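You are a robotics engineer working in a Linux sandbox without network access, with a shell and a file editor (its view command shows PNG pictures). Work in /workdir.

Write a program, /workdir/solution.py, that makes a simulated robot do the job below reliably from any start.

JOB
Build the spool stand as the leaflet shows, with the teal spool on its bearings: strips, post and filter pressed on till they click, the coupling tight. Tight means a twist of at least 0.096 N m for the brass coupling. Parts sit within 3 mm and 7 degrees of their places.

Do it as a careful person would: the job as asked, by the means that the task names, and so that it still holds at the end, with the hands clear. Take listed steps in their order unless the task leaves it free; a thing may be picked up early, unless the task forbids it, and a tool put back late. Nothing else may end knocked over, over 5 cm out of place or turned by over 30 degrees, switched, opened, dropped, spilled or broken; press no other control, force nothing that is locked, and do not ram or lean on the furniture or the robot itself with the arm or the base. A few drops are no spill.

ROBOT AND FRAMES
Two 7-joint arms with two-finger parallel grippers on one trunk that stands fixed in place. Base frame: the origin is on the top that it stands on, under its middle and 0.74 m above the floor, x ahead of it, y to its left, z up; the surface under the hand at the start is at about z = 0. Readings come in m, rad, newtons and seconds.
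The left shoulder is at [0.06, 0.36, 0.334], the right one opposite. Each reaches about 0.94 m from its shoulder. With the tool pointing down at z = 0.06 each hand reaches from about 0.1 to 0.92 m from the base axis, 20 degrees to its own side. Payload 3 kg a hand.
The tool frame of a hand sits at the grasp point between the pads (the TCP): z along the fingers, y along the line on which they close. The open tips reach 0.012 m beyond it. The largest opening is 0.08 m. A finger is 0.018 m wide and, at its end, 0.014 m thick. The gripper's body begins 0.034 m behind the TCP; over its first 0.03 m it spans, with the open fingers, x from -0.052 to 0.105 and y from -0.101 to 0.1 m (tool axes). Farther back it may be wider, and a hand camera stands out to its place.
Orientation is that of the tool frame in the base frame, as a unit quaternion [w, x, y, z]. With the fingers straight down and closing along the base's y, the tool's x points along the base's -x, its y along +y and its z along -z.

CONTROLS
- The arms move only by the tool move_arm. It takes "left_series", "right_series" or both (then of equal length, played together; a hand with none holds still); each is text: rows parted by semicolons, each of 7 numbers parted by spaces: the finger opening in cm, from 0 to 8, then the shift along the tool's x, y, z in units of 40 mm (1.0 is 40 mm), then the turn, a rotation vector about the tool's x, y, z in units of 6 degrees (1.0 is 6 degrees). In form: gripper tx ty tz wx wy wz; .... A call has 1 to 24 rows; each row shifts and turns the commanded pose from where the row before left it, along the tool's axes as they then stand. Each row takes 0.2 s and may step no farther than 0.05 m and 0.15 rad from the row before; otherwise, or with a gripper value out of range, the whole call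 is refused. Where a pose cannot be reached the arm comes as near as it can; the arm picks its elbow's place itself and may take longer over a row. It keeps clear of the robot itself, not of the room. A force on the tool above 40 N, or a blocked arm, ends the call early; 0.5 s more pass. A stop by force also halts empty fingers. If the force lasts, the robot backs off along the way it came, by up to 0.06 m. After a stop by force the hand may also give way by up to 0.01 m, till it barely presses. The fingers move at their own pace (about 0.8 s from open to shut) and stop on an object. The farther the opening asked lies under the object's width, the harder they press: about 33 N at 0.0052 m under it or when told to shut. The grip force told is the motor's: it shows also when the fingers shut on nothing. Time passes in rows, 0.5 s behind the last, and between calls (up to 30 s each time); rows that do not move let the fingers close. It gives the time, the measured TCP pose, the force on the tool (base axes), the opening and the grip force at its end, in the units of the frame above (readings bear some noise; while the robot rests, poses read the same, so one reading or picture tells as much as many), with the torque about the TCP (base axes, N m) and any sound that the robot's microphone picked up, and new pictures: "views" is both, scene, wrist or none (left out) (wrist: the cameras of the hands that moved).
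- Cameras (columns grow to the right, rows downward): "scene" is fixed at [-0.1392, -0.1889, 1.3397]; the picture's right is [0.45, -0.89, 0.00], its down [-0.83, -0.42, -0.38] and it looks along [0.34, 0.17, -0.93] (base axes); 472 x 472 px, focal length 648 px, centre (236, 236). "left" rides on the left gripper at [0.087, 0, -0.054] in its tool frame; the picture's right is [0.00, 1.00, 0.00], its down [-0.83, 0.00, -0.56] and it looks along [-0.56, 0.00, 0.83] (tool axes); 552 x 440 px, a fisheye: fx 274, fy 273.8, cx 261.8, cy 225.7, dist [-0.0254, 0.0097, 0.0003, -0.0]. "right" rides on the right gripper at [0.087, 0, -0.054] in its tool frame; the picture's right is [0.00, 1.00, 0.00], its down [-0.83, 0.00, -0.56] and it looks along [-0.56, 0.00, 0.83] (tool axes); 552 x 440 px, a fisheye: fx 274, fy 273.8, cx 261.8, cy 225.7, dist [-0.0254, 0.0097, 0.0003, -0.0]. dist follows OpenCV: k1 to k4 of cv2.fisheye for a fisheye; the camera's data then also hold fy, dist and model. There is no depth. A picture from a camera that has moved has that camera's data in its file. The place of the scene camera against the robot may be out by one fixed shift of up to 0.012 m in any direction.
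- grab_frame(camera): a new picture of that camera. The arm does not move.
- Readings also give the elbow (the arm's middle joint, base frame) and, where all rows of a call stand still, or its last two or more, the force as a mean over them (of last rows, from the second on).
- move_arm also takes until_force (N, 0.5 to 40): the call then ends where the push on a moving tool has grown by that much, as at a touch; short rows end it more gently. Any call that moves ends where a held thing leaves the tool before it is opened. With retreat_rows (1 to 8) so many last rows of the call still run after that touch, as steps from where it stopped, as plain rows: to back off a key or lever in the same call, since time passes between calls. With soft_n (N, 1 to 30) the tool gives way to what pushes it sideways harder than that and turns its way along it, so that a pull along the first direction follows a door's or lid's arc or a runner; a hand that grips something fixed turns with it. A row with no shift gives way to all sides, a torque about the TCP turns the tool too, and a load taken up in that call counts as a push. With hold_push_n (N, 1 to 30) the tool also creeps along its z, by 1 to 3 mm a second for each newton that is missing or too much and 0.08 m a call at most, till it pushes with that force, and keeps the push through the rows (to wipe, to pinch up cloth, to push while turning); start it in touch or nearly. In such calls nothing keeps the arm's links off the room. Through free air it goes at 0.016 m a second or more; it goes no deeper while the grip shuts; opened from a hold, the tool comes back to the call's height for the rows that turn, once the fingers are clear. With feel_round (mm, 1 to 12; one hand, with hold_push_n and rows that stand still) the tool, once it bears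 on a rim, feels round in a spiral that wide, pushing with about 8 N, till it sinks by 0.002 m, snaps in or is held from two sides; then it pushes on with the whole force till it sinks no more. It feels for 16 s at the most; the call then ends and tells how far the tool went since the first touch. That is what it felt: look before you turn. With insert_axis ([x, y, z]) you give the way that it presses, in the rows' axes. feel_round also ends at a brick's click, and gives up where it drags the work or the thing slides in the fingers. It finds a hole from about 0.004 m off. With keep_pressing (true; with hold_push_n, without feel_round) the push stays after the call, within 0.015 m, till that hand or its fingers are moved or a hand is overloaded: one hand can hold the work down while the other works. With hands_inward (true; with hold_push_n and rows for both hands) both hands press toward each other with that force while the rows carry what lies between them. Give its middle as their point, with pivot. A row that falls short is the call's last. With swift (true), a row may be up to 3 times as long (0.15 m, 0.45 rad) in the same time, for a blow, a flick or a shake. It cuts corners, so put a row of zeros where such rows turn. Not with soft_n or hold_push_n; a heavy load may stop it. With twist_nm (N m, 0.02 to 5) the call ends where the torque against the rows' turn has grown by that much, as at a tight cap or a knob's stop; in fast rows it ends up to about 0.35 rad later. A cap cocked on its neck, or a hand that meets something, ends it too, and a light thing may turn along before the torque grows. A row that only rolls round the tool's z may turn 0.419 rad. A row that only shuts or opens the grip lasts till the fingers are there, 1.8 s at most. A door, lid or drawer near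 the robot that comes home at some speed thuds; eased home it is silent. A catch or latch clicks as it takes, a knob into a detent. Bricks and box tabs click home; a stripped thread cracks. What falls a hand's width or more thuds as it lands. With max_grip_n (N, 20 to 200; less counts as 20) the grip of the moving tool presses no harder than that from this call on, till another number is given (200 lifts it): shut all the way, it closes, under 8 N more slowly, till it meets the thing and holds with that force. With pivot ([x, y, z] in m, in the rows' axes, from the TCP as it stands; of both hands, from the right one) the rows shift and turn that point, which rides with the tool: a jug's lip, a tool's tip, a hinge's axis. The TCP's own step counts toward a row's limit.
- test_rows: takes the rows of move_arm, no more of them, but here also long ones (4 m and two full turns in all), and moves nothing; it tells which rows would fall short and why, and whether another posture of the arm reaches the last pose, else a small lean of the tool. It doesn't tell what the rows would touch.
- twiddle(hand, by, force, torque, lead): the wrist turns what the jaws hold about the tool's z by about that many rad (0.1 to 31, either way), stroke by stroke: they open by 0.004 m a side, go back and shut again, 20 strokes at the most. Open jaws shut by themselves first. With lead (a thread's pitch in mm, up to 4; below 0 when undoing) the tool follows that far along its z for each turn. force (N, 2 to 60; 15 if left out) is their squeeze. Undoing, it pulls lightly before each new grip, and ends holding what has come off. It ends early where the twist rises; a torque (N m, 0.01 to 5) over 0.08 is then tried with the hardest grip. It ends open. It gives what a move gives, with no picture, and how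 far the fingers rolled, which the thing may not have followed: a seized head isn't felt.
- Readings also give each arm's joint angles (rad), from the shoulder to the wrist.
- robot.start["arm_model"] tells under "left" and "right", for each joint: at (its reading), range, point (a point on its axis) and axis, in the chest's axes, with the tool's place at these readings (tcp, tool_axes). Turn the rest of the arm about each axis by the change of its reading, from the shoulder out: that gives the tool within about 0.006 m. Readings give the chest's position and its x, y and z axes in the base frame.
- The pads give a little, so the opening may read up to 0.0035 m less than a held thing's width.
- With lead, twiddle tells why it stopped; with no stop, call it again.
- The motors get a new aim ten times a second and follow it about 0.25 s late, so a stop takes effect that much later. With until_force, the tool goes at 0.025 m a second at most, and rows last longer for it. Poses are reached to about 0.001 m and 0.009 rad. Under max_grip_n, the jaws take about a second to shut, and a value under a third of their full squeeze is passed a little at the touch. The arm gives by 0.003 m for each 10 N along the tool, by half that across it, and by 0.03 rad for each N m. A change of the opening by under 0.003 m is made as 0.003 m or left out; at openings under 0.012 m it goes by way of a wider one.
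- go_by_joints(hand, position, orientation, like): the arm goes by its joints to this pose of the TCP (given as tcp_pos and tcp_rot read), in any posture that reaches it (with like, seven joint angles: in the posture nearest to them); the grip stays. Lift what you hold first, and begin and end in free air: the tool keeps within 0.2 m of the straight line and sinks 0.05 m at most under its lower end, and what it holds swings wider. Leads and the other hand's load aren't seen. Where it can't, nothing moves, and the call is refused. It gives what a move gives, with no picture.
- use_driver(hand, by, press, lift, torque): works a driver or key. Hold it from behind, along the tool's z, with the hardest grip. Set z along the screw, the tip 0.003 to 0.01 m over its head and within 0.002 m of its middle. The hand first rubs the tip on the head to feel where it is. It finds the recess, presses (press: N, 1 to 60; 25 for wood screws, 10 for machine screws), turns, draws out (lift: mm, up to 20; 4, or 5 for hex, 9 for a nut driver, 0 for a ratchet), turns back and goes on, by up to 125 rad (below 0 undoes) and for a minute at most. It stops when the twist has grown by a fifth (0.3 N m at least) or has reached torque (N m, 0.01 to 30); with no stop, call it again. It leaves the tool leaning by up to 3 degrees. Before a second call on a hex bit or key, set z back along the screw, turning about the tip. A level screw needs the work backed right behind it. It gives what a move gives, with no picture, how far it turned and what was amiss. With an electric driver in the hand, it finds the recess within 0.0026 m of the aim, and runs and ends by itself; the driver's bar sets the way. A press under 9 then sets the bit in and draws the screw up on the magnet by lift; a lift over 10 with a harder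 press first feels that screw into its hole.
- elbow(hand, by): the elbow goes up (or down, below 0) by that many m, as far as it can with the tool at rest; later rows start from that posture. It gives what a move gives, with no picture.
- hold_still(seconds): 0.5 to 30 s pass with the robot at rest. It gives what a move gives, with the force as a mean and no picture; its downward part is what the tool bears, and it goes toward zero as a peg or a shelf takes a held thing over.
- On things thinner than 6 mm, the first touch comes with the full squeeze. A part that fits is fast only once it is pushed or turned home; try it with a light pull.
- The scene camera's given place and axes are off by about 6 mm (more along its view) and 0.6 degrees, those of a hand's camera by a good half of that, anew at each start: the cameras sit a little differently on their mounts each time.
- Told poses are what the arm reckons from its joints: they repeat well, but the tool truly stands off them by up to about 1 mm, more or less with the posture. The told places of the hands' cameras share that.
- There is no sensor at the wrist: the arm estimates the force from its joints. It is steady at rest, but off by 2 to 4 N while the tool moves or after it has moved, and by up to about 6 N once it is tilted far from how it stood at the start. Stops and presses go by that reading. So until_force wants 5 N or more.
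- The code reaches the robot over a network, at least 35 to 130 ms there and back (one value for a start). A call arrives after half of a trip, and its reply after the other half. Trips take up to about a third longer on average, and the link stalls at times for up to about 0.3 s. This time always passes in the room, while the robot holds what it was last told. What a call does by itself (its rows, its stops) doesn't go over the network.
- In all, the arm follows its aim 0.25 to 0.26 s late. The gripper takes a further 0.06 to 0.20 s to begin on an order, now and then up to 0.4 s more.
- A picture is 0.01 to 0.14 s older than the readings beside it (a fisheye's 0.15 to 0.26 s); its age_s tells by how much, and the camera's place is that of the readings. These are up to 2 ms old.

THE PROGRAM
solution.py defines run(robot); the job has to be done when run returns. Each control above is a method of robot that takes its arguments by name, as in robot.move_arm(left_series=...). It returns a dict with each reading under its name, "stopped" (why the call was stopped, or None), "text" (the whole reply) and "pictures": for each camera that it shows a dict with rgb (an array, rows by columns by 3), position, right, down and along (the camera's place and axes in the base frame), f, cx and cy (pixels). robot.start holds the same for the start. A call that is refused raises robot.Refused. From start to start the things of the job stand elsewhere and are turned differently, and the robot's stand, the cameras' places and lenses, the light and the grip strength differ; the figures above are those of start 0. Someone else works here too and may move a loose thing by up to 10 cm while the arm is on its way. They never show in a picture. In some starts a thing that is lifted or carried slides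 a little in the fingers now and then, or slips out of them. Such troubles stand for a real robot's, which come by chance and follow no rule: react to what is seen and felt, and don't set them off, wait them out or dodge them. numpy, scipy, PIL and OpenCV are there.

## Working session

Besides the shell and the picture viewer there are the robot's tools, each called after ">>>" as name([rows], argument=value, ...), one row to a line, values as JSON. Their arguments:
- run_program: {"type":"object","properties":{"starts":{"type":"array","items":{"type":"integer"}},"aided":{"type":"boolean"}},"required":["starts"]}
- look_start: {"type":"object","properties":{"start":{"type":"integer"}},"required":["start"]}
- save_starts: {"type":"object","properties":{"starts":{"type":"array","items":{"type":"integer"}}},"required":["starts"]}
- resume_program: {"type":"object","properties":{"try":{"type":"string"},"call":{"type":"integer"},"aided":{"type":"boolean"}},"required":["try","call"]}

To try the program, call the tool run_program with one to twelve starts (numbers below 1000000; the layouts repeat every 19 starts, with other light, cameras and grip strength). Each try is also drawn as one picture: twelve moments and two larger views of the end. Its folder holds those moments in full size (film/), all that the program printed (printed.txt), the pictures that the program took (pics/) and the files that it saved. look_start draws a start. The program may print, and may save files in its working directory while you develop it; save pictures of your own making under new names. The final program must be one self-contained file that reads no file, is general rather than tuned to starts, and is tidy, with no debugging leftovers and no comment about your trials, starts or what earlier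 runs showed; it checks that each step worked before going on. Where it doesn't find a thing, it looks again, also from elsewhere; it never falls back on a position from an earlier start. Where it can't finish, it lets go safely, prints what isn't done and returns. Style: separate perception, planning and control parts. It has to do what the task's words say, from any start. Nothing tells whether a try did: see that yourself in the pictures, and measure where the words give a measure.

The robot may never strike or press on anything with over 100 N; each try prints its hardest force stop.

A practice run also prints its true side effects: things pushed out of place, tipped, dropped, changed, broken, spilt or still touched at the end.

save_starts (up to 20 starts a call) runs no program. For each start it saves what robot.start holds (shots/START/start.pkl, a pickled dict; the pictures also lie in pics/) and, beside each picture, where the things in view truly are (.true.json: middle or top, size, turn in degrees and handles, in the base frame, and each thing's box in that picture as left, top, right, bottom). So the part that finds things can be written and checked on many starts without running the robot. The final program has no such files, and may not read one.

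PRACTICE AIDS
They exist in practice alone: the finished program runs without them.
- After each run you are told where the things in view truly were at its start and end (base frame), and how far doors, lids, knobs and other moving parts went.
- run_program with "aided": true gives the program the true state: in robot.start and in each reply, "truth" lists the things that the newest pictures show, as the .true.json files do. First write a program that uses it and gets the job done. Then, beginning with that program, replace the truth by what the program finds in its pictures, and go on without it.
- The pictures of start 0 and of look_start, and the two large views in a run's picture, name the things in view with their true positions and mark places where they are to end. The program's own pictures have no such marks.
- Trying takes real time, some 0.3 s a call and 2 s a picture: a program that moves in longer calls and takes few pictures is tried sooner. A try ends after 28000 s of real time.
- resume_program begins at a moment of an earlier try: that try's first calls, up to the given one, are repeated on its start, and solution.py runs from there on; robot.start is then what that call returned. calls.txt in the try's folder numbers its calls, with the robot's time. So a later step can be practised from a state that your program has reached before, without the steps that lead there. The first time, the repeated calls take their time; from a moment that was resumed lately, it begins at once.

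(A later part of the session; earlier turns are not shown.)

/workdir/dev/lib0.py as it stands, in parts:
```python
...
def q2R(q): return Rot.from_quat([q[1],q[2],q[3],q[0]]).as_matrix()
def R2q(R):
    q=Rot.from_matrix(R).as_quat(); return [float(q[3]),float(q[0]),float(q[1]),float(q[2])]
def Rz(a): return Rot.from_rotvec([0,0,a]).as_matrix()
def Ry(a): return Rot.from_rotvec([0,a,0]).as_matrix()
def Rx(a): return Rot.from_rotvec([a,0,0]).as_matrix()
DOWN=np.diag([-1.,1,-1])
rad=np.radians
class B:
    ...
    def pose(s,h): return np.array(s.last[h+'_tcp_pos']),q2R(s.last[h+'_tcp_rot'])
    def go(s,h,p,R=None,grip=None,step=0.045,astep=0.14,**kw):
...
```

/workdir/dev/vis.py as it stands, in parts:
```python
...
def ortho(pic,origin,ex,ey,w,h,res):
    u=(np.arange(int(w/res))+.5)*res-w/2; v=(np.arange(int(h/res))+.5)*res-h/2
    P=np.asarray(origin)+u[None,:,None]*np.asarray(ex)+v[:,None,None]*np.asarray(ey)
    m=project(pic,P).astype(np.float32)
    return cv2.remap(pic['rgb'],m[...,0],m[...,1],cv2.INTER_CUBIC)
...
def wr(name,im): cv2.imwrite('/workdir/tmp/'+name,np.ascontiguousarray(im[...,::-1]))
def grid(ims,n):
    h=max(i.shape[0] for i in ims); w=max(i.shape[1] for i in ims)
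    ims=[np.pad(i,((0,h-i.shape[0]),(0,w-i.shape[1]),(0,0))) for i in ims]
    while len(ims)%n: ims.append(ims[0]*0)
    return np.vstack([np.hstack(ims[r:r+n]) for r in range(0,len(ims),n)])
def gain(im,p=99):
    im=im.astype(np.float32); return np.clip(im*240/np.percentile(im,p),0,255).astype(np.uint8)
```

View /workdir/tmp/a.png

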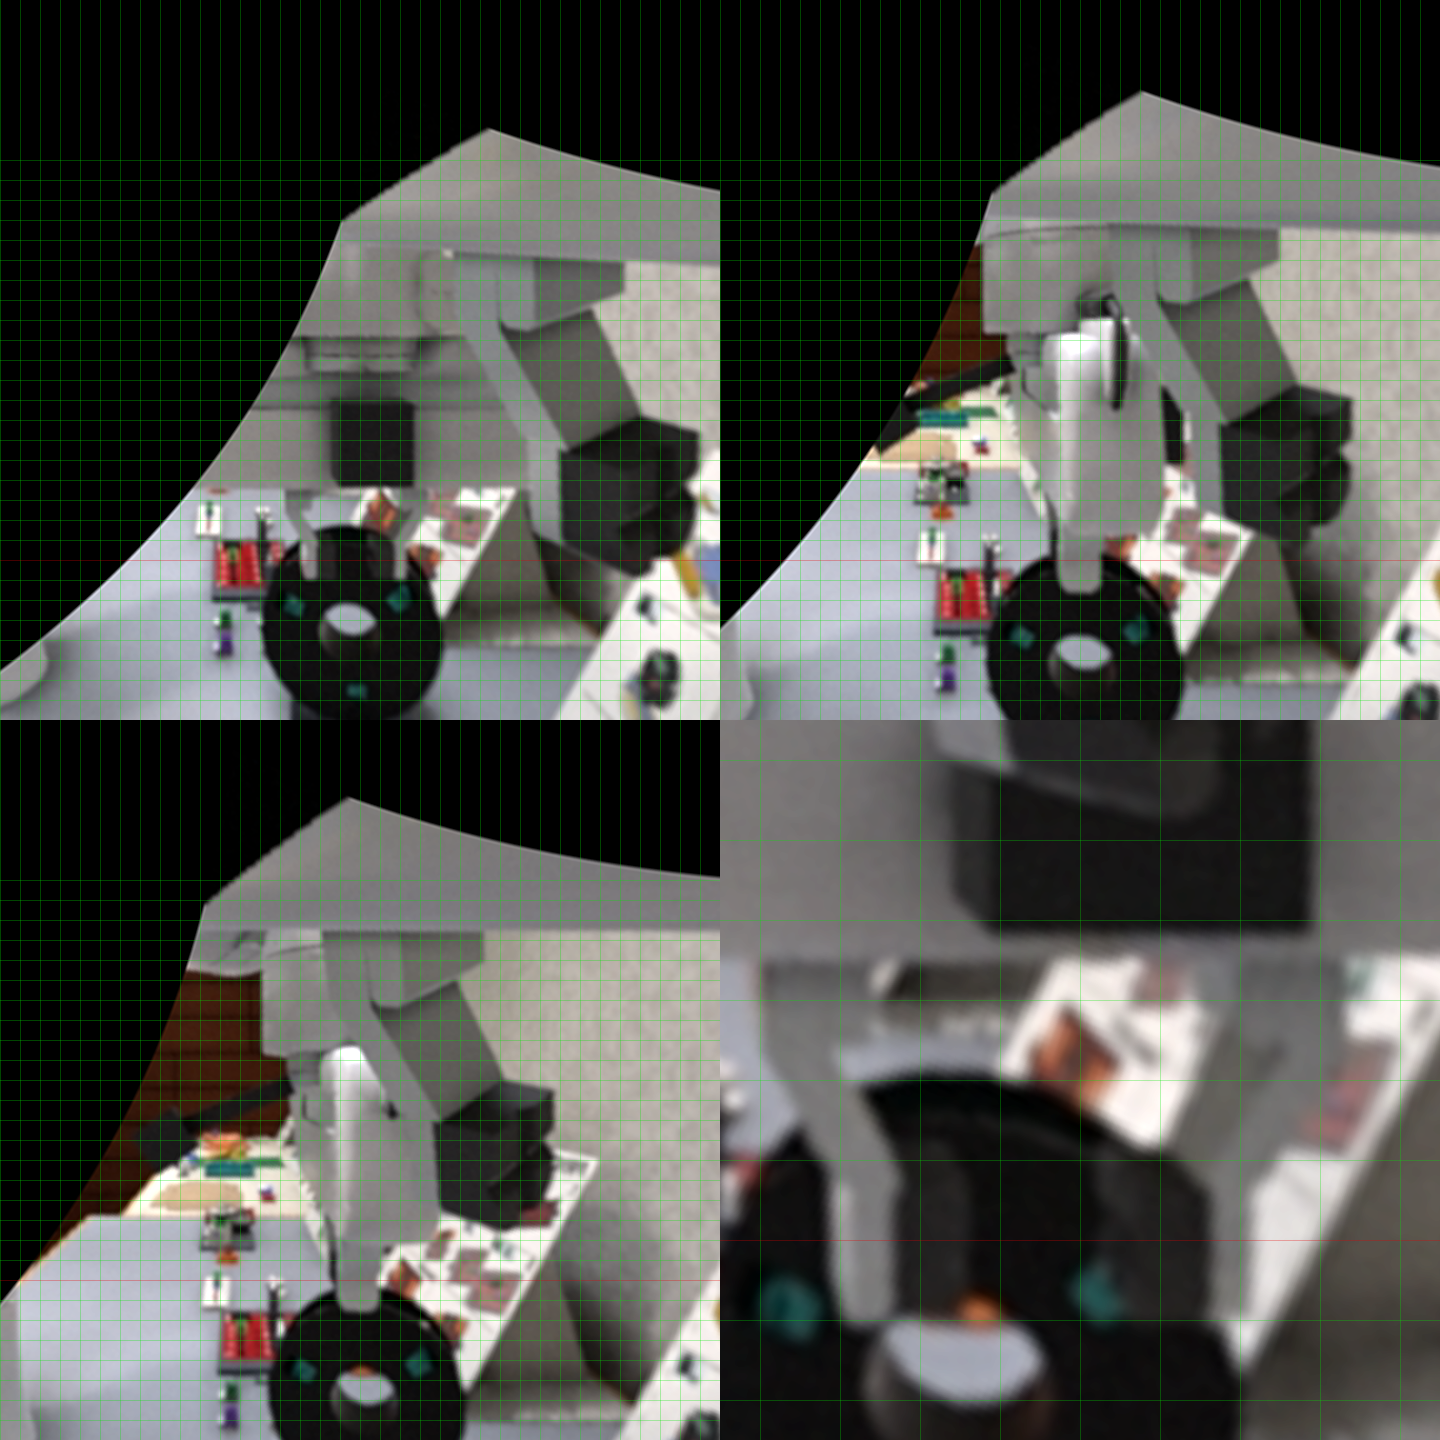

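View /workdir/runs/005_start18/film.png

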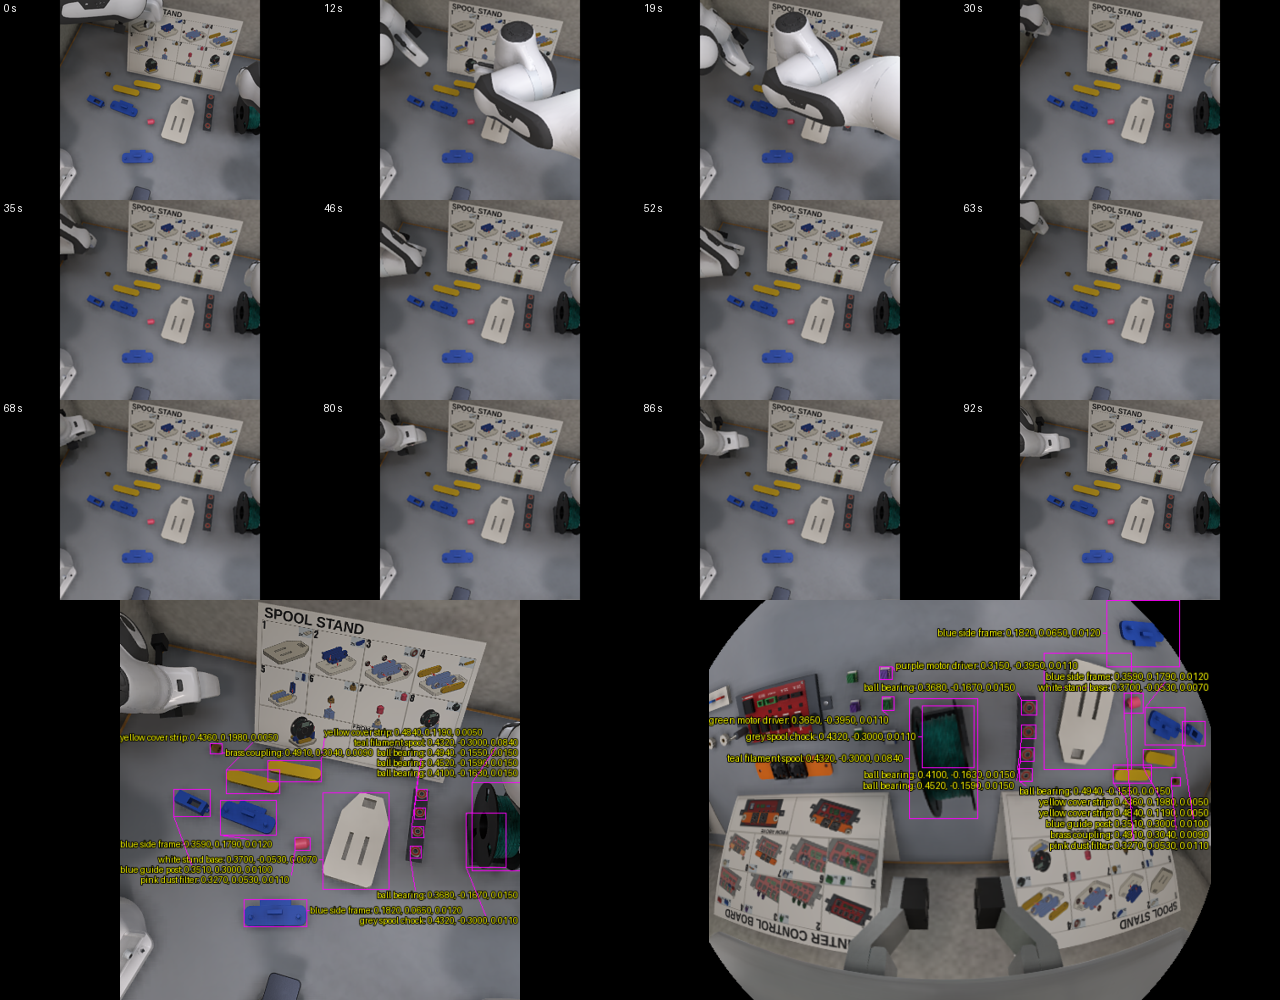

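```bash
cd /workdir && python3 -c "
import sys; sys.path.insert(0,'dev')
from vis import *
ims=[]
for i in range(19):
    s=pickle.load(open(f'shots/{i}/start.pkl','rb'))
    p=s['pictures']['left']
    im=gain(ortho(p,[0.65,0.45,0],[0,-1,0],[-1,0,0],1.1,0.8,1/340))
    for y in (0.4,0.5,0.6,0.7,0.8,0.9):
        c=int((0.45-y)*340+187); im[::3,c]=(0,255,0) if y!=0.5 else (255,0,0)
    im=np.ascontiguousarray(im); cv2.putText(im,str(i),(5,25),0,0.8,(0,255,0),2)
    ims.append(im)
wr('a.png',grid(ims,5))
"
```

```text
(no output)
```

View /workdir/tmp/a.png

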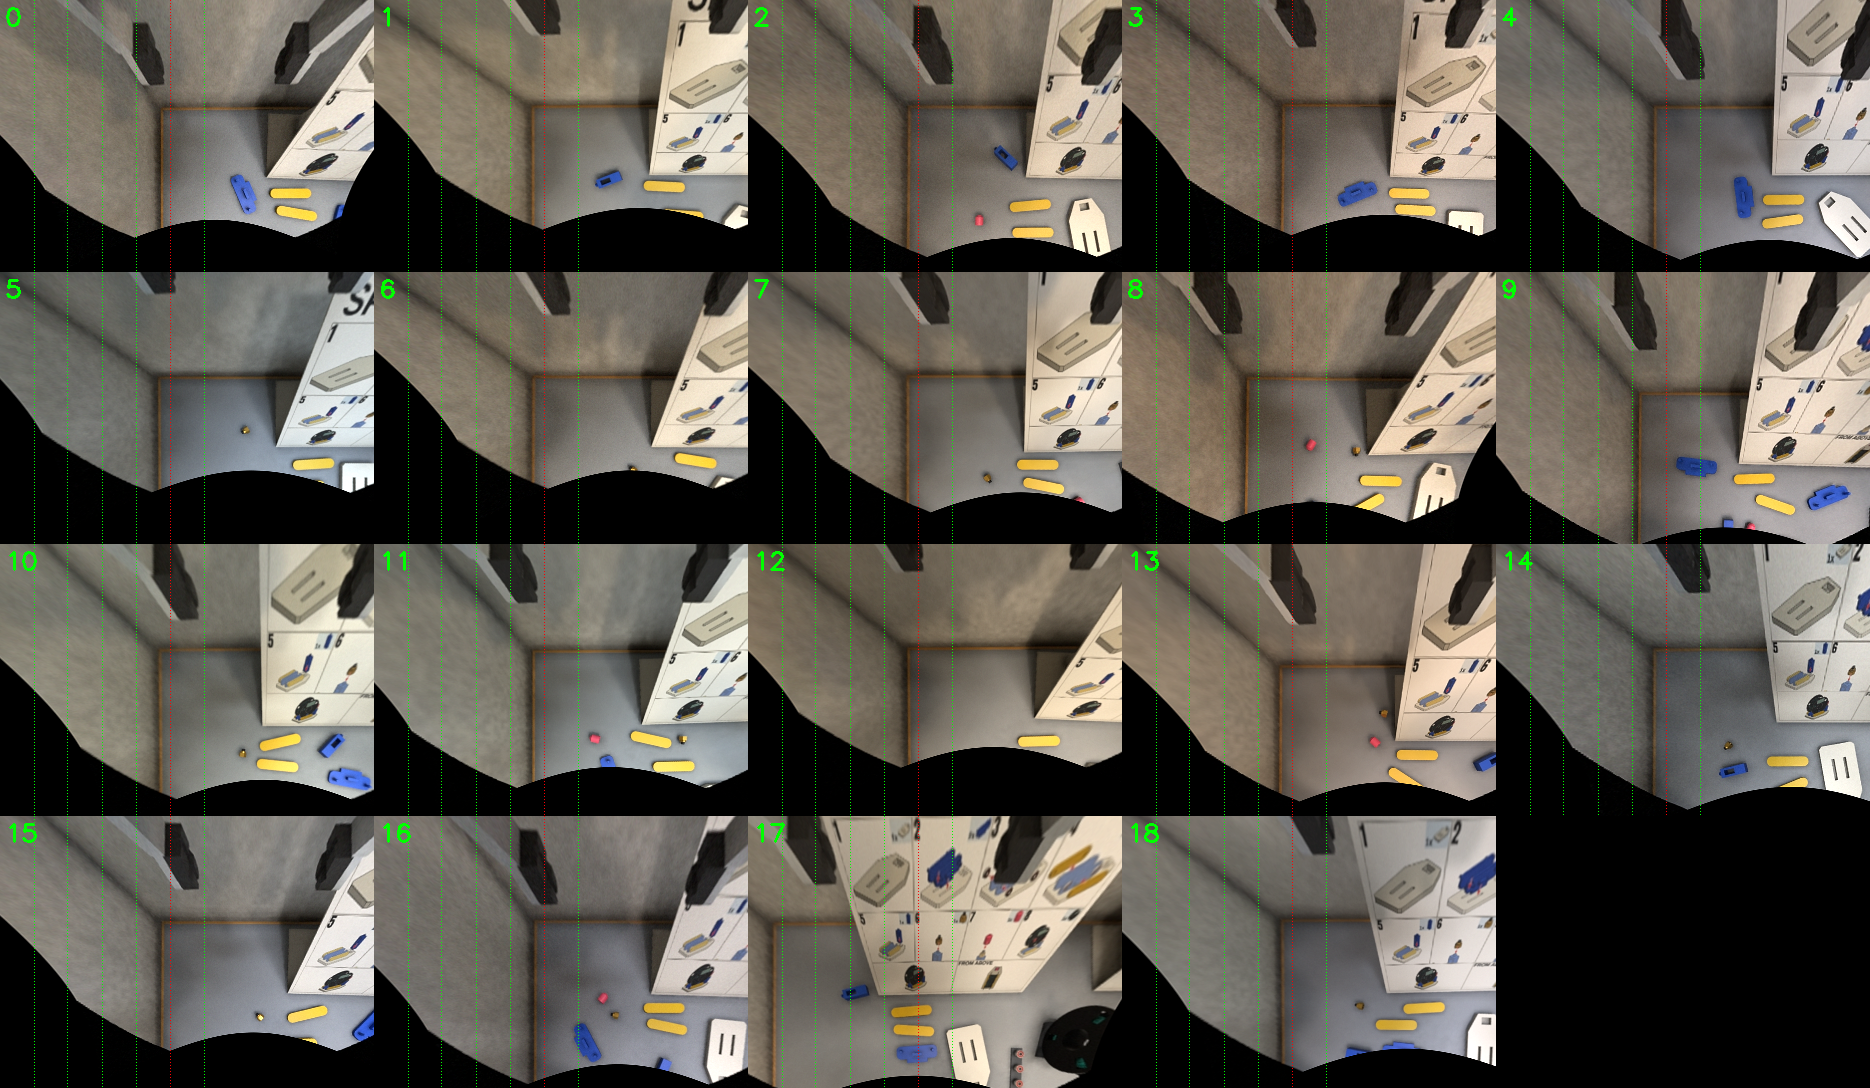

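```bash
cd /workdir
cat > dev/kin0.py <<'EOF'
DH=[(0,0.0,0),(0,0,-np.pi/2),(0,0.316,np.pi/2),(0.0825,0,np.pi/2),(-0.0825,0.384,-np.pi/2),(0,0,np.pi/2),(0.088,0,np.pi/2)]
LO=np.array([-2.862,-1.727,-2.862,0.105,-2.862,-0.575,-3.647]);HI=np.array([2.862,1.727,2.862,3.036,2.862,3.124,2.076])
def fk(h,q):
    s=1 if h=='right' else -1
    th=np.array(q)*np.array([s,1,s,-1,s,-1,s])+np.array([0,0,0,0,0,np.pi,np.pi])
    T=np.eye(4);T[:3,3]=[0.06,-0.36*s,0.334];out=[]
    for (a,d,al),t in zip(DH,th):
        c,sn,ca,sa=np.cos(t),np.sin(t),np.cos(al),np.sin(al)
        T=T@np.array([[c,-sn,0,a],[sn*ca,c*ca,-sa,-d*sa],[sn*sa,c*sa,ca,d*ca],[0,0,0,1]]);out.append(T)
    E=np.eye(4);E[2,3]=0.207
    out.append(T@E);return np.array(out)
def ik(h,p,R,q0,pref=None,it=100):
    s=1 if h=='right' else -1
    sg=np.array([s,1,s,-1,s,-1,s]);q=np.array(q0,float)
    for i in range(it):
        F=fk(h,q);e=np.r_[p-F[7,:3,3],Rot.from_matrix(R@F[7,:3,:3].T).as_rotvec()]
        z=F[:7,:3,2]*sg[:,None];J=np.vstack([np.cross(z,F[7,:3,3]-F[:7,:3,3]).T,z.T])
        Ji=J.T@np.linalg.inv(J@J.T+1e-4*np.eye(6));dq=Ji@e
        if pref is not None and i<it-15: dq+=0.3*(np.eye(7)-Ji@J)@(pref-q)
        q=np.clip(q+dq*min(1,0.3/(np.abs(dq).max()+1e-9)),LO+.03,HI-.03)
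    return q,np.linalg.norm(e)
EOF
python3 -c "
exec(open('dev/lib0.py').read());exec(open('dev/kin0.py').read())
for i in (0,3,17):
    s=pickle.load(open(f'shots/{i}/start.pkl','rb'))
    for h in ('left','right'):
        F=fk(h,s['arm_model'][h]['at']);print(F[7,:3,3]-s[h+'_tcp_pos'],Rot.from_matrix(F[7,:3,:3].T@q2R(s[h+'_tcp_rot'])).as_rotvec(),F[3,:3,3]-s[h+'_elbow'])
F=fk('left',[2.353, 0.946, -2.262, 2.681, 0.712, 1.272, -0.424]);print(F[7].round(4))
for a in (15,35,55):
    print(ik('left',np.array([.40,.72,.03]),Rz(rad(45))@Ry(rad(-a))@DOWN,[-.8,0.3,0,2.3,0,.8,0]))
for a in (30,55,80):
    print(ik('left',np.array([.40,.72,.03]),Rz(rad(45))@Ry(rad(a))@DOWN,[-.8,0.3,0,2.3,0,.8,0]))
"
cat dev/lib0.py dev/kin0.py > solution.py; cat >> solution.py <<'EOF'
def run(robot):
    b=B(robot)
    def gj(h,p,R,q0=None):
        qc=np.array(b.last[h+'_joint angles'])
        q,e=ik(h,np.array(p),R,qc if q0 is None else q0)
        t=b.last['clock']
        b.last=robot.go_by_joints(hand=h,position=list(map(float,p)),orientation=R2q(R),like=list(map(float,q)))
        print('GJ',round(e,4),'dq',np.round(q-qc,2),'miss',np.round(np.array(b.last[h+'_joint angles'])-q,3),'dt',round(b.last['clock']-t,1),b.last['stopped'],np.round((b.pose(h)[0]-p)*1000,1))
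    X=[0.37,0.70]
    b.go('left',[0.40,0.55,0.35],DOWN,grip=0.02)
    gj('left',X+[0.2],Rz(rad(45))@DOWN,[-.8,0.3,0,2.3,0,.8,0])
    print(b.last['text'])
    def probe(R,z0,tag):
        b.go('left',X+[z0+0.02],R)
        if b.last['stopped']: raise SystemExit
        b.go('left',X+[z0],R)
        b.go('left',X+[-0.01],R,step=0.004,until_force=6)
        p,R1=b.pose('left')
        print('PROBE',tag,np.round(p,4),np.round(R1[2],3),b.last['left_wrist_force'],b.last['left_ft_torque'],b.last['stopped'])
        b.go('left',X+[z0+0.02],R)
    for a in (0,15,25,32,40,50):
        probe(Rz(rad(45))@Ry(rad(-a))@DOWN,0.03+a*0.001,f'camdown{a}')
    for a in (30,45,52,60,68,76):
        probe(Rz(rad(45))@Ry(rad(a))@DOWN,0.03+a*0.0005,f'camup{a}')
    b.go('left',X+[0.1],Rz(rad(45))@DOWN)
    for a in (12,25):
        probe(Rz(rad(45))@Rx(rad(a))@DOWN,0.05,f'roll{a}')
    b.go('left',X+[0.25],Rz(rad(45))@DOWN)
    gj('left',X+[0.25],Rz(rad(45))@DOWN,[-1.5,0.4,0.7,2.3,0,.8,0])
    gj('left',X+[0.27],Rz(rad(45))@DOWN)
    gj('left',[0.35,0.3,0.3],Rz(rad(170))@DOWN,[0,0,0,2.3,0,.8,-3])
    gj('left',[0.35,0.3,0.3],Rz(rad(-100))@DOWN,[0,0,0,2.3,0,.8,1.8])
EOF
```

```text
[ 2.73671247e-04 -3.28723698e-04  8.75696134e-05] [-0.00018229  0.00053501 -0.00013312] [ 0.00033084  0.00026588 -0.00016704]
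[-1.75321207e-04 -6.88293539e-05  1.48008342e-06] [ 4.01292410e-04  3.00906971e-05 -9.55186012e-04] [ 0.00019207 -0.00038363 -0.00057449]
[-1.18417707e-04 -1.35737416e-04  6.41426641e-05] [ 0.00103417  0.00060018 -0.00091642] [ 0.00040506 -0.00026285 -0.00025846]
[-3.81018283e-05  7.38524505e-05  6.18629911e-05] [ 0.00062112  0.00018036 -0.00077063] [-0.00014228  0.00014308  0.00050715]
[ 6.62880681e-05 -3.26339487e-05 -2.61676860e-05] [-0.00039158 -0.00097682  0.00088182] [-0.00018347 -0.00026764  0.00013285]
[1.24369249e-05 1.09279832e-04 2.54606475e-05] [ 0.0005831   0.00069424 -0.00075   ] [-0.00045032  0.00049287  0.00034022]
[[-1.000e+00  2.100e-03 -1.000e-04  4.000e-01]
 [ 2.100e-03  1.000e+00  7.000e-04  3.001e-01]
 [ 1.000e-04  7.000e-04 -1.000e+00  3.012e-01]
 [ 0.000e+00  0.000e+00  0.000e+00  1.000e+00]]
(array([-0.83666163,  0.48367711,  0.02108298,  2.51426003,  0.00879327,
       -0.11791468, -0.04275661]), np.float64(1.1636303499472723e-16))
(array([-0.87796747,  0.63220951,  0.05328471,  2.59603806, -0.00407987,
       -0.545     , -0.05552261]), np.float64(0.15475144220668938))
(array([-1.02754694,  0.76943718,  0.17137764,  2.71992053, -0.02740075,
       -0.545     , -0.15774417]), np.float64(0.7646547182438986))
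(array([-0.80503497,  0.63414124, -0.00510401,  1.96552273, -0.01057651,
        1.06541929, -0.01695891]), np.float64(3.315300765610373e-16))
(array([-0.80228296,  0.92319561, -0.00510239,  1.51032283, -0.01408417,
        1.66785775, -0.01614977]), np.float64(3.138771219956509e-16))
(array([-0.80003921,  1.37374319, -0.00674274,  0.83491236, -0.02006718,
        2.32898393, -0.02308362]), np.float64(2.2150058885729025e-16))
```

>>> run_program(starts=[17], aided=true)

```text
start 17: the program ran to its end; ended at 95 s after 64 calls; force stops 2, the hardest at 40 N; side effects: none; picture: runs/006_start17/film.png
truly, at the start (base frame, m): white stand base middle [0.336, 0.353, 0.007], turned 102.0 degrees; blue side frame middle [0.217, 0.5, 0.012], turned 6.0 degrees; blue side frame middle [0.352, 0.504, 0.012], turned -86.0 degrees; ball bearing middle [0.227, 0.215, 0.015], turned -92.0 degrees; ball bearing middle [0.269, 0.214, 0.015], turned -92.0 degrees; ball bearing middle [0.311, 0.213, 0.015], turned -92.0 degrees; ball bearing middle [0.353, 0.211, 0.015], turned -92.0 degrees; teal filament spool middle [0.386, 0.109, 0.084], turned -15.0 degrees; yellow cover strip middle [0.421, 0.514, 0.005], turned -94.0 degrees; yellow cover strip middle [0.477, 0.52, 0.005], turned -85.0 degrees; blue guide post middle [0.529, 0.686, 0.01], turned -166.0 degrees; brass coupling middle [0.176, 0.301, 0.009], turned -136.0 degrees; pink dust filter middle [0.17, 0.702, 0.011], turned -75.0 degrees; leaflet middle [0.626, 0.409, 0.133], turned -89.0 degrees; blue radio module middle [0.425, 0.005, 0.007], turned -90.0 degrees; leaflet middle [0.634, -0.22, 0.133], turned -90.0 degrees
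truly, at the end (base frame, m): white stand base middle [0.336, 0.353, 0.007], turned 102.0 degrees; blue side frame middle [0.217, 0.5, 0.012], turned 6.0 degrees; blue side frame middle [0.352, 0.504, 0.012], turned -86.0 degrees; ball bearing middle [0.227, 0.215, 0.015], turned -92.0 degrees; ball bearing middle [0.269, 0.214, 0.015], turned -92.0 degrees; ball bearing middle [0.311, 0.213, 0.015], turned -92.0 degrees; ball bearing middle [0.353, 0.211, 0.015], turned -92.0 degrees; teal filament spool middle [0.386, 0.109, 0.084], turned -15.0 degrees; yellow cover strip middle [0.421, 0.514, 0.005], turned -94.0 degrees; yellow cover strip middle [0.477, 0.52, 0.005], turned -85.0 degrees; blue guide post middle [0.529, 0.686, 0.01], turned -166.0 degrees; brass coupling middle [0.176, 0.301, 0.009], turned -136.0 degrees; pink dust filter middle [0.17, 0.702, 0.011], turned -75.0 degrees; grey bearing holder middle [0.29, 0.213, 0.008], turned -92.0 degrees; blue radio module middle [0.425, 0.005, 0.007], turned -90.0 degrees; leaflet middle [0.634, -0.22, 0.133], turned -90.0 degrees
2] [-0.688, 0.204, -0.133, 2.529, 0.054, 0.414, -0.082]
left err [0.  0.4 0.1] [-0.21  0.02  0.19] [0.1, 0.1, 0.9] [-0.471, 0.309, -0.326, 2.51, -0.319, 0.353, 0.307]
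left err [-0.6 -0.4  0. ] [-0.25  0.12  0.2 ] [0.9, 0.1, 1.2] [-0.478, 0.37, -0.318, 2.501, -0.311, 0.304, 0.309]
stopped stopped in row 11 (left hand): the force on the tool changed by as much as was asked; the commanded pose now lies on the row's line, as far along as the tool got
left err [ 0.  -0.7 27.1] [ 0.18 -0.32  0.15] [-0.3, -1.0, 3.2] [-0.476, 0.475, -0.312, 2.468, -0.304, 0.243, 0.326]
PROBE roll12 [0.37   0.6993 0.0171] [ 0.005  0.211 -0.977] [-0.3, -1.0, 3.2] [-0.13, -0.07, -0.14] stopped in row 11 (left hand): the force on the tool changed by as much as was asked; the commanded pose now lies on the row's line, as far along as the tool got
left err [-0.5 -0.1 -0.8] [ 0.26  0.15 -0.42] [-0.3, -1.2, 0.6] [-0.452, 0.312, -0.344, 2.512, -0.325, 0.347, 0.304]
left err [0.6 0.5 0.6] [-0.28  0.04  0.31] [0.8, -1.5, 1.6] [-0.218, 0.358, -0.522, 2.466, -0.597, 0.464, 0.627]
left err [-0.8  0.4  0.3] [ 0.26 -0.25 -0.23] [0.7, -0.8, 2.0] [-0.222, 0.424, -0.517, 2.452, -0.6, 0.424, 0.641]
stopped stopped in row 10 (left hand): the force on the tool changed by as much as was asked; the commanded pose now lies on the row's line, as far along as the tool got
left err [ 0.8 -0.7 31.4] [-0.44  0.21 -0.17] [0.1, -1.4, 1.0] [-0.237, 0.513, -0.499, 2.431, -0.588, 0.347, 0.661]
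PROBE roll25 [0.3708 0.6993 0.0214] [-0.002  0.416 -0.909] [0.1, -1.4, 1.0] [-0.13, -0.11, 0.24] stopped in row 10 (left hand): the force on the tool changed by as much as was asked; the commanded pose now lies on the row's line, as far along as the tool got
left err [-0.3 -0.6  0.1] [ 0.11 -0.04  0.29] [0.7, -0.3, 1.1] [-0.202, 0.361, -0.534, 2.468, -0.6, 0.466, 0.634]
left err [ 0.6  0.2 -0.5] [-0.17 -0.19 -0.48] [0.0, 0.2, 1.1] [-0.33, -0.164, -0.499, 2.464, -0.105, 0.827, 0.024]
GJ 0.0 dq [-1.3  -0.05  1.3   0.    0.31  0.01 -0.22] miss [ 0.078  0.013 -0.076  0.003 -0.03  -0.005  0.021] dt 2.8 None [0.3 0.3 0.4]
GJ 0.0 dq [ 0.01 -0.04 -0.02 -0.03  0.02  0.06 -0.02] miss [ 0.062  0.009 -0.059  0.004 -0.024 -0.009  0.017] dt 0.9 None [-0.2  0.  -0.2]
GJ 0.0 dq [ 1.62 -0.58 -0.58  0.41 -0.12  0.21 -2.98] miss [ 0.016 -0.    -0.017  0.001 -0.012 -0.002  0.009] dt 4.8 None [0.1 0.  0.1]
GJ 1.7482 dq [-1.21 -0.89  0.91  0.09  1.3   0.88  5.2 ] miss [ 2.453  0.219 -1.913 -0.188 -2.309 -0.26  -2.709] dt 4.2 None [-0.4 -0.1  0.4]
```

```bash
cd /workdir && grep -n -E "PROBE|GJ" runs/006_start17/printed.txt | cut -c1-190; sed -n 3,4p runs/006_start17/printed.txt; sed -n 22,52p runs/006_start17/printed.txt | cut -c1-200
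```

```text
2:GJ 0.0 dq [-0.42  0.46  0.09 -0.01  0.05 -0.44  0.42] miss [ 0.034 -0.001 -0.036  0.     0.006 -0.001 -0.006] dt 1.5 None [-0.2  0.6 -0.4]
26:PROBE camdown0 [0.37   0.6997 0.0122] [-0.  0. -1.] [0.6, -0.7, 2.1] [0.06, -0.02, -0.02] stopped in row 7 (left hand): the force on the tool changed by as much as was asked; the commande
32:PROBE camdown15 [0.3696 0.6994 0.0142] [-0.258  0.001 -0.966] [0.2, 0.8, 0.8] [-0.24, -0.05, -0.13] stopped in row 10 (left hand): the force on the tool passed its limit at 40 N (the read
38:PROBE camdown25 [0.3707 0.6996 0.0149] [-0.422 -0.001 -0.907] [-0.7, 0.5, 1.6] [-0.25, 0.03, -0.06] stopped in row 13 (left hand): the force on the tool changed by as much as was asked; t
43:PROBE camdown32 [0.3705 0.7011 0.0709] [-0.525 -0.002 -0.851] [0.6, -0.8, 1.9] [-0.15, 0.02, 0.16] None
48:PROBE camdown40 [0.3764 0.7086 0.048 ] [-0.504 -0.008 -0.863] [0.8, 0.4, 1.4] [-0.31, -0.06, -0.12] None
53:PROBE camdown50 [0.3769 0.7088 0.0524] [-0.512 -0.009 -0.859] [0.0, -0.6, 0.3] [0.0, -0.19, 0.03] None
59:PROBE camup30 [0.3701 0.7    0.0152] [ 0.5   -0.001 -0.866] [1.0, 0.1, 2.1] [-0.06, -0.28, 0.11] stopped in row 9 (left hand): the force on the tool passed its limit at 40 N (the readings
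65:PROBE camup45 [0.3704 0.6995 0.0152] [ 0.706 -0.004 -0.708] [0.2, 0.4, 1.9] [-0.03, -0.2, 0.2] stopped in row 12 (left hand): the force on the tool changed by as much as was asked; the co
71:PROBE camup52 [0.3696 0.6997 0.0148] [ 0.789 -0.003 -0.614] [-1.2, -0.4, 1.6] [-0.22, -0.43, 0.34] stopped in row 13 (left hand): the force on the tool changed by as much as was asked; th
77:PROBE camup60 [0.3698 0.7    0.0225] [ 0.866 -0.001 -0.499] [-0.1, 0.8, 3.4] [0.1, -0.52, 0.31] stopped in row 12 (left hand): the force on the tool changed by as much as was asked; the c
83:PROBE camup68 [0.3701 0.7002 0.0315] [ 0.926  0.003 -0.377] [0.6, -0.6, 1.8] [0.09, -0.41, 0.25] stopped in row 10 (left hand): the force on the tool changed by as much as was asked; the 
89:PROBE camup76 [0.3702 0.6999 0.0398] [ 0.971 -0.005 -0.238] [0.6, -0.8, 3.1] [0.06, -0.36, 0.2] stopped in row 9 (left hand): the force on the tool changed by as much as was asked; the co
96:PROBE roll12 [0.37   0.6993 0.0171] [ 0.005  0.211 -0.977] [-0.3, -1.0, 3.2] [-0.13, -0.07, -0.14] stopped in row 11 (left hand): the force on the tool changed by as much as was asked; th
102:PROBE roll25 [0.3708 0.6993 0.0214] [-0.002  0.416 -0.909] [0.1, -1.4, 1.0] [-0.13, -0.11, 0.24] stopped in row 10 (left hand): the force on the tool changed by as much as was asked; the
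105:GJ 0.0 dq [-1.3  -0.05  1.3   0.    0.31  0.01 -0.22] miss [ 0.078  0.013 -0.076  0.003 -0.03  -0.005  0.021] dt 2.8 None [0.3 0.3 0.4]
106:GJ 0.0 dq [ 0.01 -0.04 -0.02 -0.03  0.02  0.06 -0.02] miss [ 0.062  0.009 -0.059  0.004 -0.024 -0.009  0.017] dt 0.9 None [-0.2  0.  -0.2]
107:GJ 0.0 dq [ 1.62 -0.58 -0.58  0.41 -0.12  0.21 -2.98] miss [ 0.016 -0.    -0.017  0.001 -0.012 -0.002  0.009] dt 4.8 None [0.1 0.  0.1]
108:GJ 1.7482 dq [-1.21 -0.89  0.91  0.09  1.3   0.88  5.2 ] miss [ 2.453  0.219 -1.913 -0.188 -2.309 -0.26  -2.709] dt 4.2 None [-0.4 -0.1  0.4]
clock: 3.0
left_tcp_pos: [0.3698, 0.7006, 0.1996]
left err [-0.8 -0.4  0.4] [ 0.28 -0.38 -0.08] [0.3, 0.2, 1.8] [-0.771, 0.347, -0.051, 2.508, 0.042, 0.295, -0.073]
left err [0.6 0.2 0.3] [0.21 0.09 0.03] [0.4, 0.1, 1.4] [-0.778, 0.41, -0.04, 2.494, 0.052, 0.236, -0.082]
stopped stopped in row 7 (left hand): the force on the tool changed by as much as was asked; the commanded pose now lies on the row's line, as far along as the tool got
left err [ 0.  -0.3 22.2] [ 0.    0.   -0.08] [0.6, -0.7, 2.1] [-0.791, 0.464, -0.028, 2.478, 0.063, 0.199, -0.094]
PROBE camdown0 [0.37   0.6997 0.0122] [-0.  0. -1.] [0.6, -0.7, 2.1] [0.06, -0.02, -0.02] stopped in row 7 (left hand): the force on the tool changed by as much as was asked; the commanded pose now li
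left err [-0.6  0.3  0.2] [ 0.06  0.15 -0.08] [-0.3, 0.3, 1.2] [-0.777, 0.349, -0.045, 2.512, 0.054, 0.279, -0.087]
left err [ 0.1 -0.2  0. ] [-0.13  0.11  0.23] [1.2, -0.2, 0.2] [-0.887, 0.323, 0.075, 2.656, 0.117, -0.099, -0.15]
left err [ 0.6  0.  -0.7] [-0.09  0.01  0.22] [0.8, -0.7, 2.7] [-0.892, 0.394, 0.079, 2.635, 0.113, -0.15, -0.152]
stopped stopped in row 10 (left hand): the force on the tool passed its limit at 40 N (the readings are from after the stop); the commanded pose is now the measured one
left err [-0.4 -0.6 24.2] [-0.01 -0.06 -0.3 ] [0.2, 0.8, 0.8] [-0.888, 0.501, 0.072, 2.602, 0.106, -0.223, -0.155]
PROBE camdown15 [0.3696 0.6994 0.0142] [-0.258  0.001 -0.966] [0.2, 0.8, 0.8] [-0.24, -0.05, -0.13] stopped in row 10 (left hand): the force on the tool passed its limit at 40 N (the readings are from
left err [ 0.   0.4 -0.4] [-0.01 -0.06 -0.3 ] [0.7, -1.1, -0.8] [-0.876, 0.323, 0.063, 2.656, 0.113, -0.099, -0.154]
left err [-0.4 -0.1  0.4] [0.18 0.05 0.26] [-0.3, -0.6, 2.4] [-0.974, 0.349, 0.15, 2.728, 0.079, -0.37, -0.134]
left err [1.  0.2 0.2] [0.18 0.05 0.26] [0.0, 0.7, 2.1] [-0.963, 0.428, 0.14, 2.702, 0.08, -0.421, -0.138]
stopped stopped in row 13 (left hand): the force on the tool changed by as much as was asked; the commanded pose now lies on the row's line, as far along as the tool got
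left err [ 0.7 -0.4 24.9] [-0.13 -0.04 -0.19] [-0.7, 0.5, 1.6] [-0.956, 0.578, 0.124, 2.644, 0.063, -0.513, -0.147]
PROBE camdown25 [0.3707 0.6996 0.0149] [-0.422 -0.001 -0.907] [-0.7, 0.5, 1.6] [-0.25, 0.03, -0.06] stopped in row 13 (left hand): the force on the tool changed by as much as was asked; the commanded 
left err [-1.  -0.1 -0.5] [ 0.    0.02 -0.07] [-0.8, 0.0, 1.3] [-0.977, 0.351, 0.143, 2.73, 0.051, -0.372, -0.122]
left err [1.  0.5 0.4] [-0.13  0.13 -0.05] [1.4, -0.8, 1.8] [-1.0, 0.391, 0.157, 2.758, 0.019, -0.562, -0.108]
left err [ 0.3  0.4 13.2] [ 0.02 -0.36  0.23] [0.6, -0.7, 0.7] [-0.991, 0.415, 0.15, 2.749, 0.03, -0.569, -0.112]
left err [ 0.5  1.1 80.9] [ 0.02 -0.36  0.23] [0.6, -0.8, 1.9] [-0.958, 0.431, 0.11, 2.742, 0.002, -0.579, -0.084]
PROBE camdown32 [0.3705 0.7011 0.0709] [-0.525 -0.002 -0.851] [0.6, -0.8, 1.9] [-0.15, 0.02, 0.16] None
left err [ 0.4 -0.6 -0.2] [ 0.02 -0.36  0.23] [0.0, 0.0, 0.5] [-0.958, 0.386, 0.113, 2.761, 0.002, -0.553, -0.079]
left err [ 0.3  0.3 -6.2] [-0.14 -7.49  0.01] [0.7, 0.6, 0.9] [-0.967, 0.389, 0.115, 2.763, -0.014, -0.571, -0.075]
left err [ 0.3  0.3 13.6] [-0.2  -7.64  0.03] [0.6, 0.5, 0.9] [-0.969, 0.389, 0.115, 2.763, -0.014, -0.571, -0.075]
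left err [ 6.4  8.6 58. ] [-0.52 -9.7   0.02] [0.8, 0.4, 1.4] [-0.995, 0.513, 0.145, 2.681, 0.021, -0.574, -0.124]
PROBE camdown40 [0.3764 0.7086 0.048 ] [-0.504 -0.008 -0.863] [0.8, 0.4, 1.4] [-0.31, -0.06, -0.12] None
left err [  6.4   8.3 -40.5] [-0.48 -9.71  0.12] [0.5, 0.8, 1.3] [-0.995, 0.508, 0.145, 2.683, 0.019, -0.571, -0.122]
left err [  6.3   8.4 -48.8] [ -0.47 -19.71   0.16] [0.8, 0.6, 1.1] [-0.997, 0.501, 0.145, 2.684, 0.019, -0.567, -0.122]
left err [  6.3   8.5 -27.5] [ -0.47 -19.71   0.16] [0.4, 0.9, 1.1] [-0.997, 0.497, 0.147, 2.686, 0.019, -0.564, -0.122]
left err [ 6.9  8.8 62.4] [ -0.51 -19.23   0.23] [0.0, -0.6, 0.3] [-1.047, 0.506, 0.204, 2.684, 0.061, -0.576, -0.171]
```

```bash
cd /workdir
python3 -c "
import sys; sys.path.insert(0,'dev')
from vis import *
S=pickle.load(open('runs/004_start3/shots.pkl','rb'))
def o(s,c,yaw,w,h,res,st=0.005):
    a=np.radians(yaw); ex=np.array([np.cos(a),np.sin(a),0]); ey=np.array([np.sin(a),-np.cos(a),0])
    im=gain(ortho(s,c,ex,ey,w,h,res)).astype(float)
    for g in range(-30,31):
        x=int(round(w/2/res+g*st/res)); y=int(round(h/2/res+g*st/res))
        col=np.array([0,255,0]) if g else np.array([255,0,0])
        al=0.3 if g%2==0 else 0.12
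        if 0<=x<im.shape[1]: im[:,x]=im[:,x]*(1-al)+col*al
        if 0<=y<im.shape[0]: im[y]=im[y]*(1-al)+col*al
    return im.astype(np.uint8)
wr('a.png',grid([o(S[11],[0.329,-0.006,0.014],177,0.21,0.11,0.000125),o(S[0],[0.364,0.135,0.008],-92,0.14,0.07,0.0001)],1))
"
```

```text
(no output)
```

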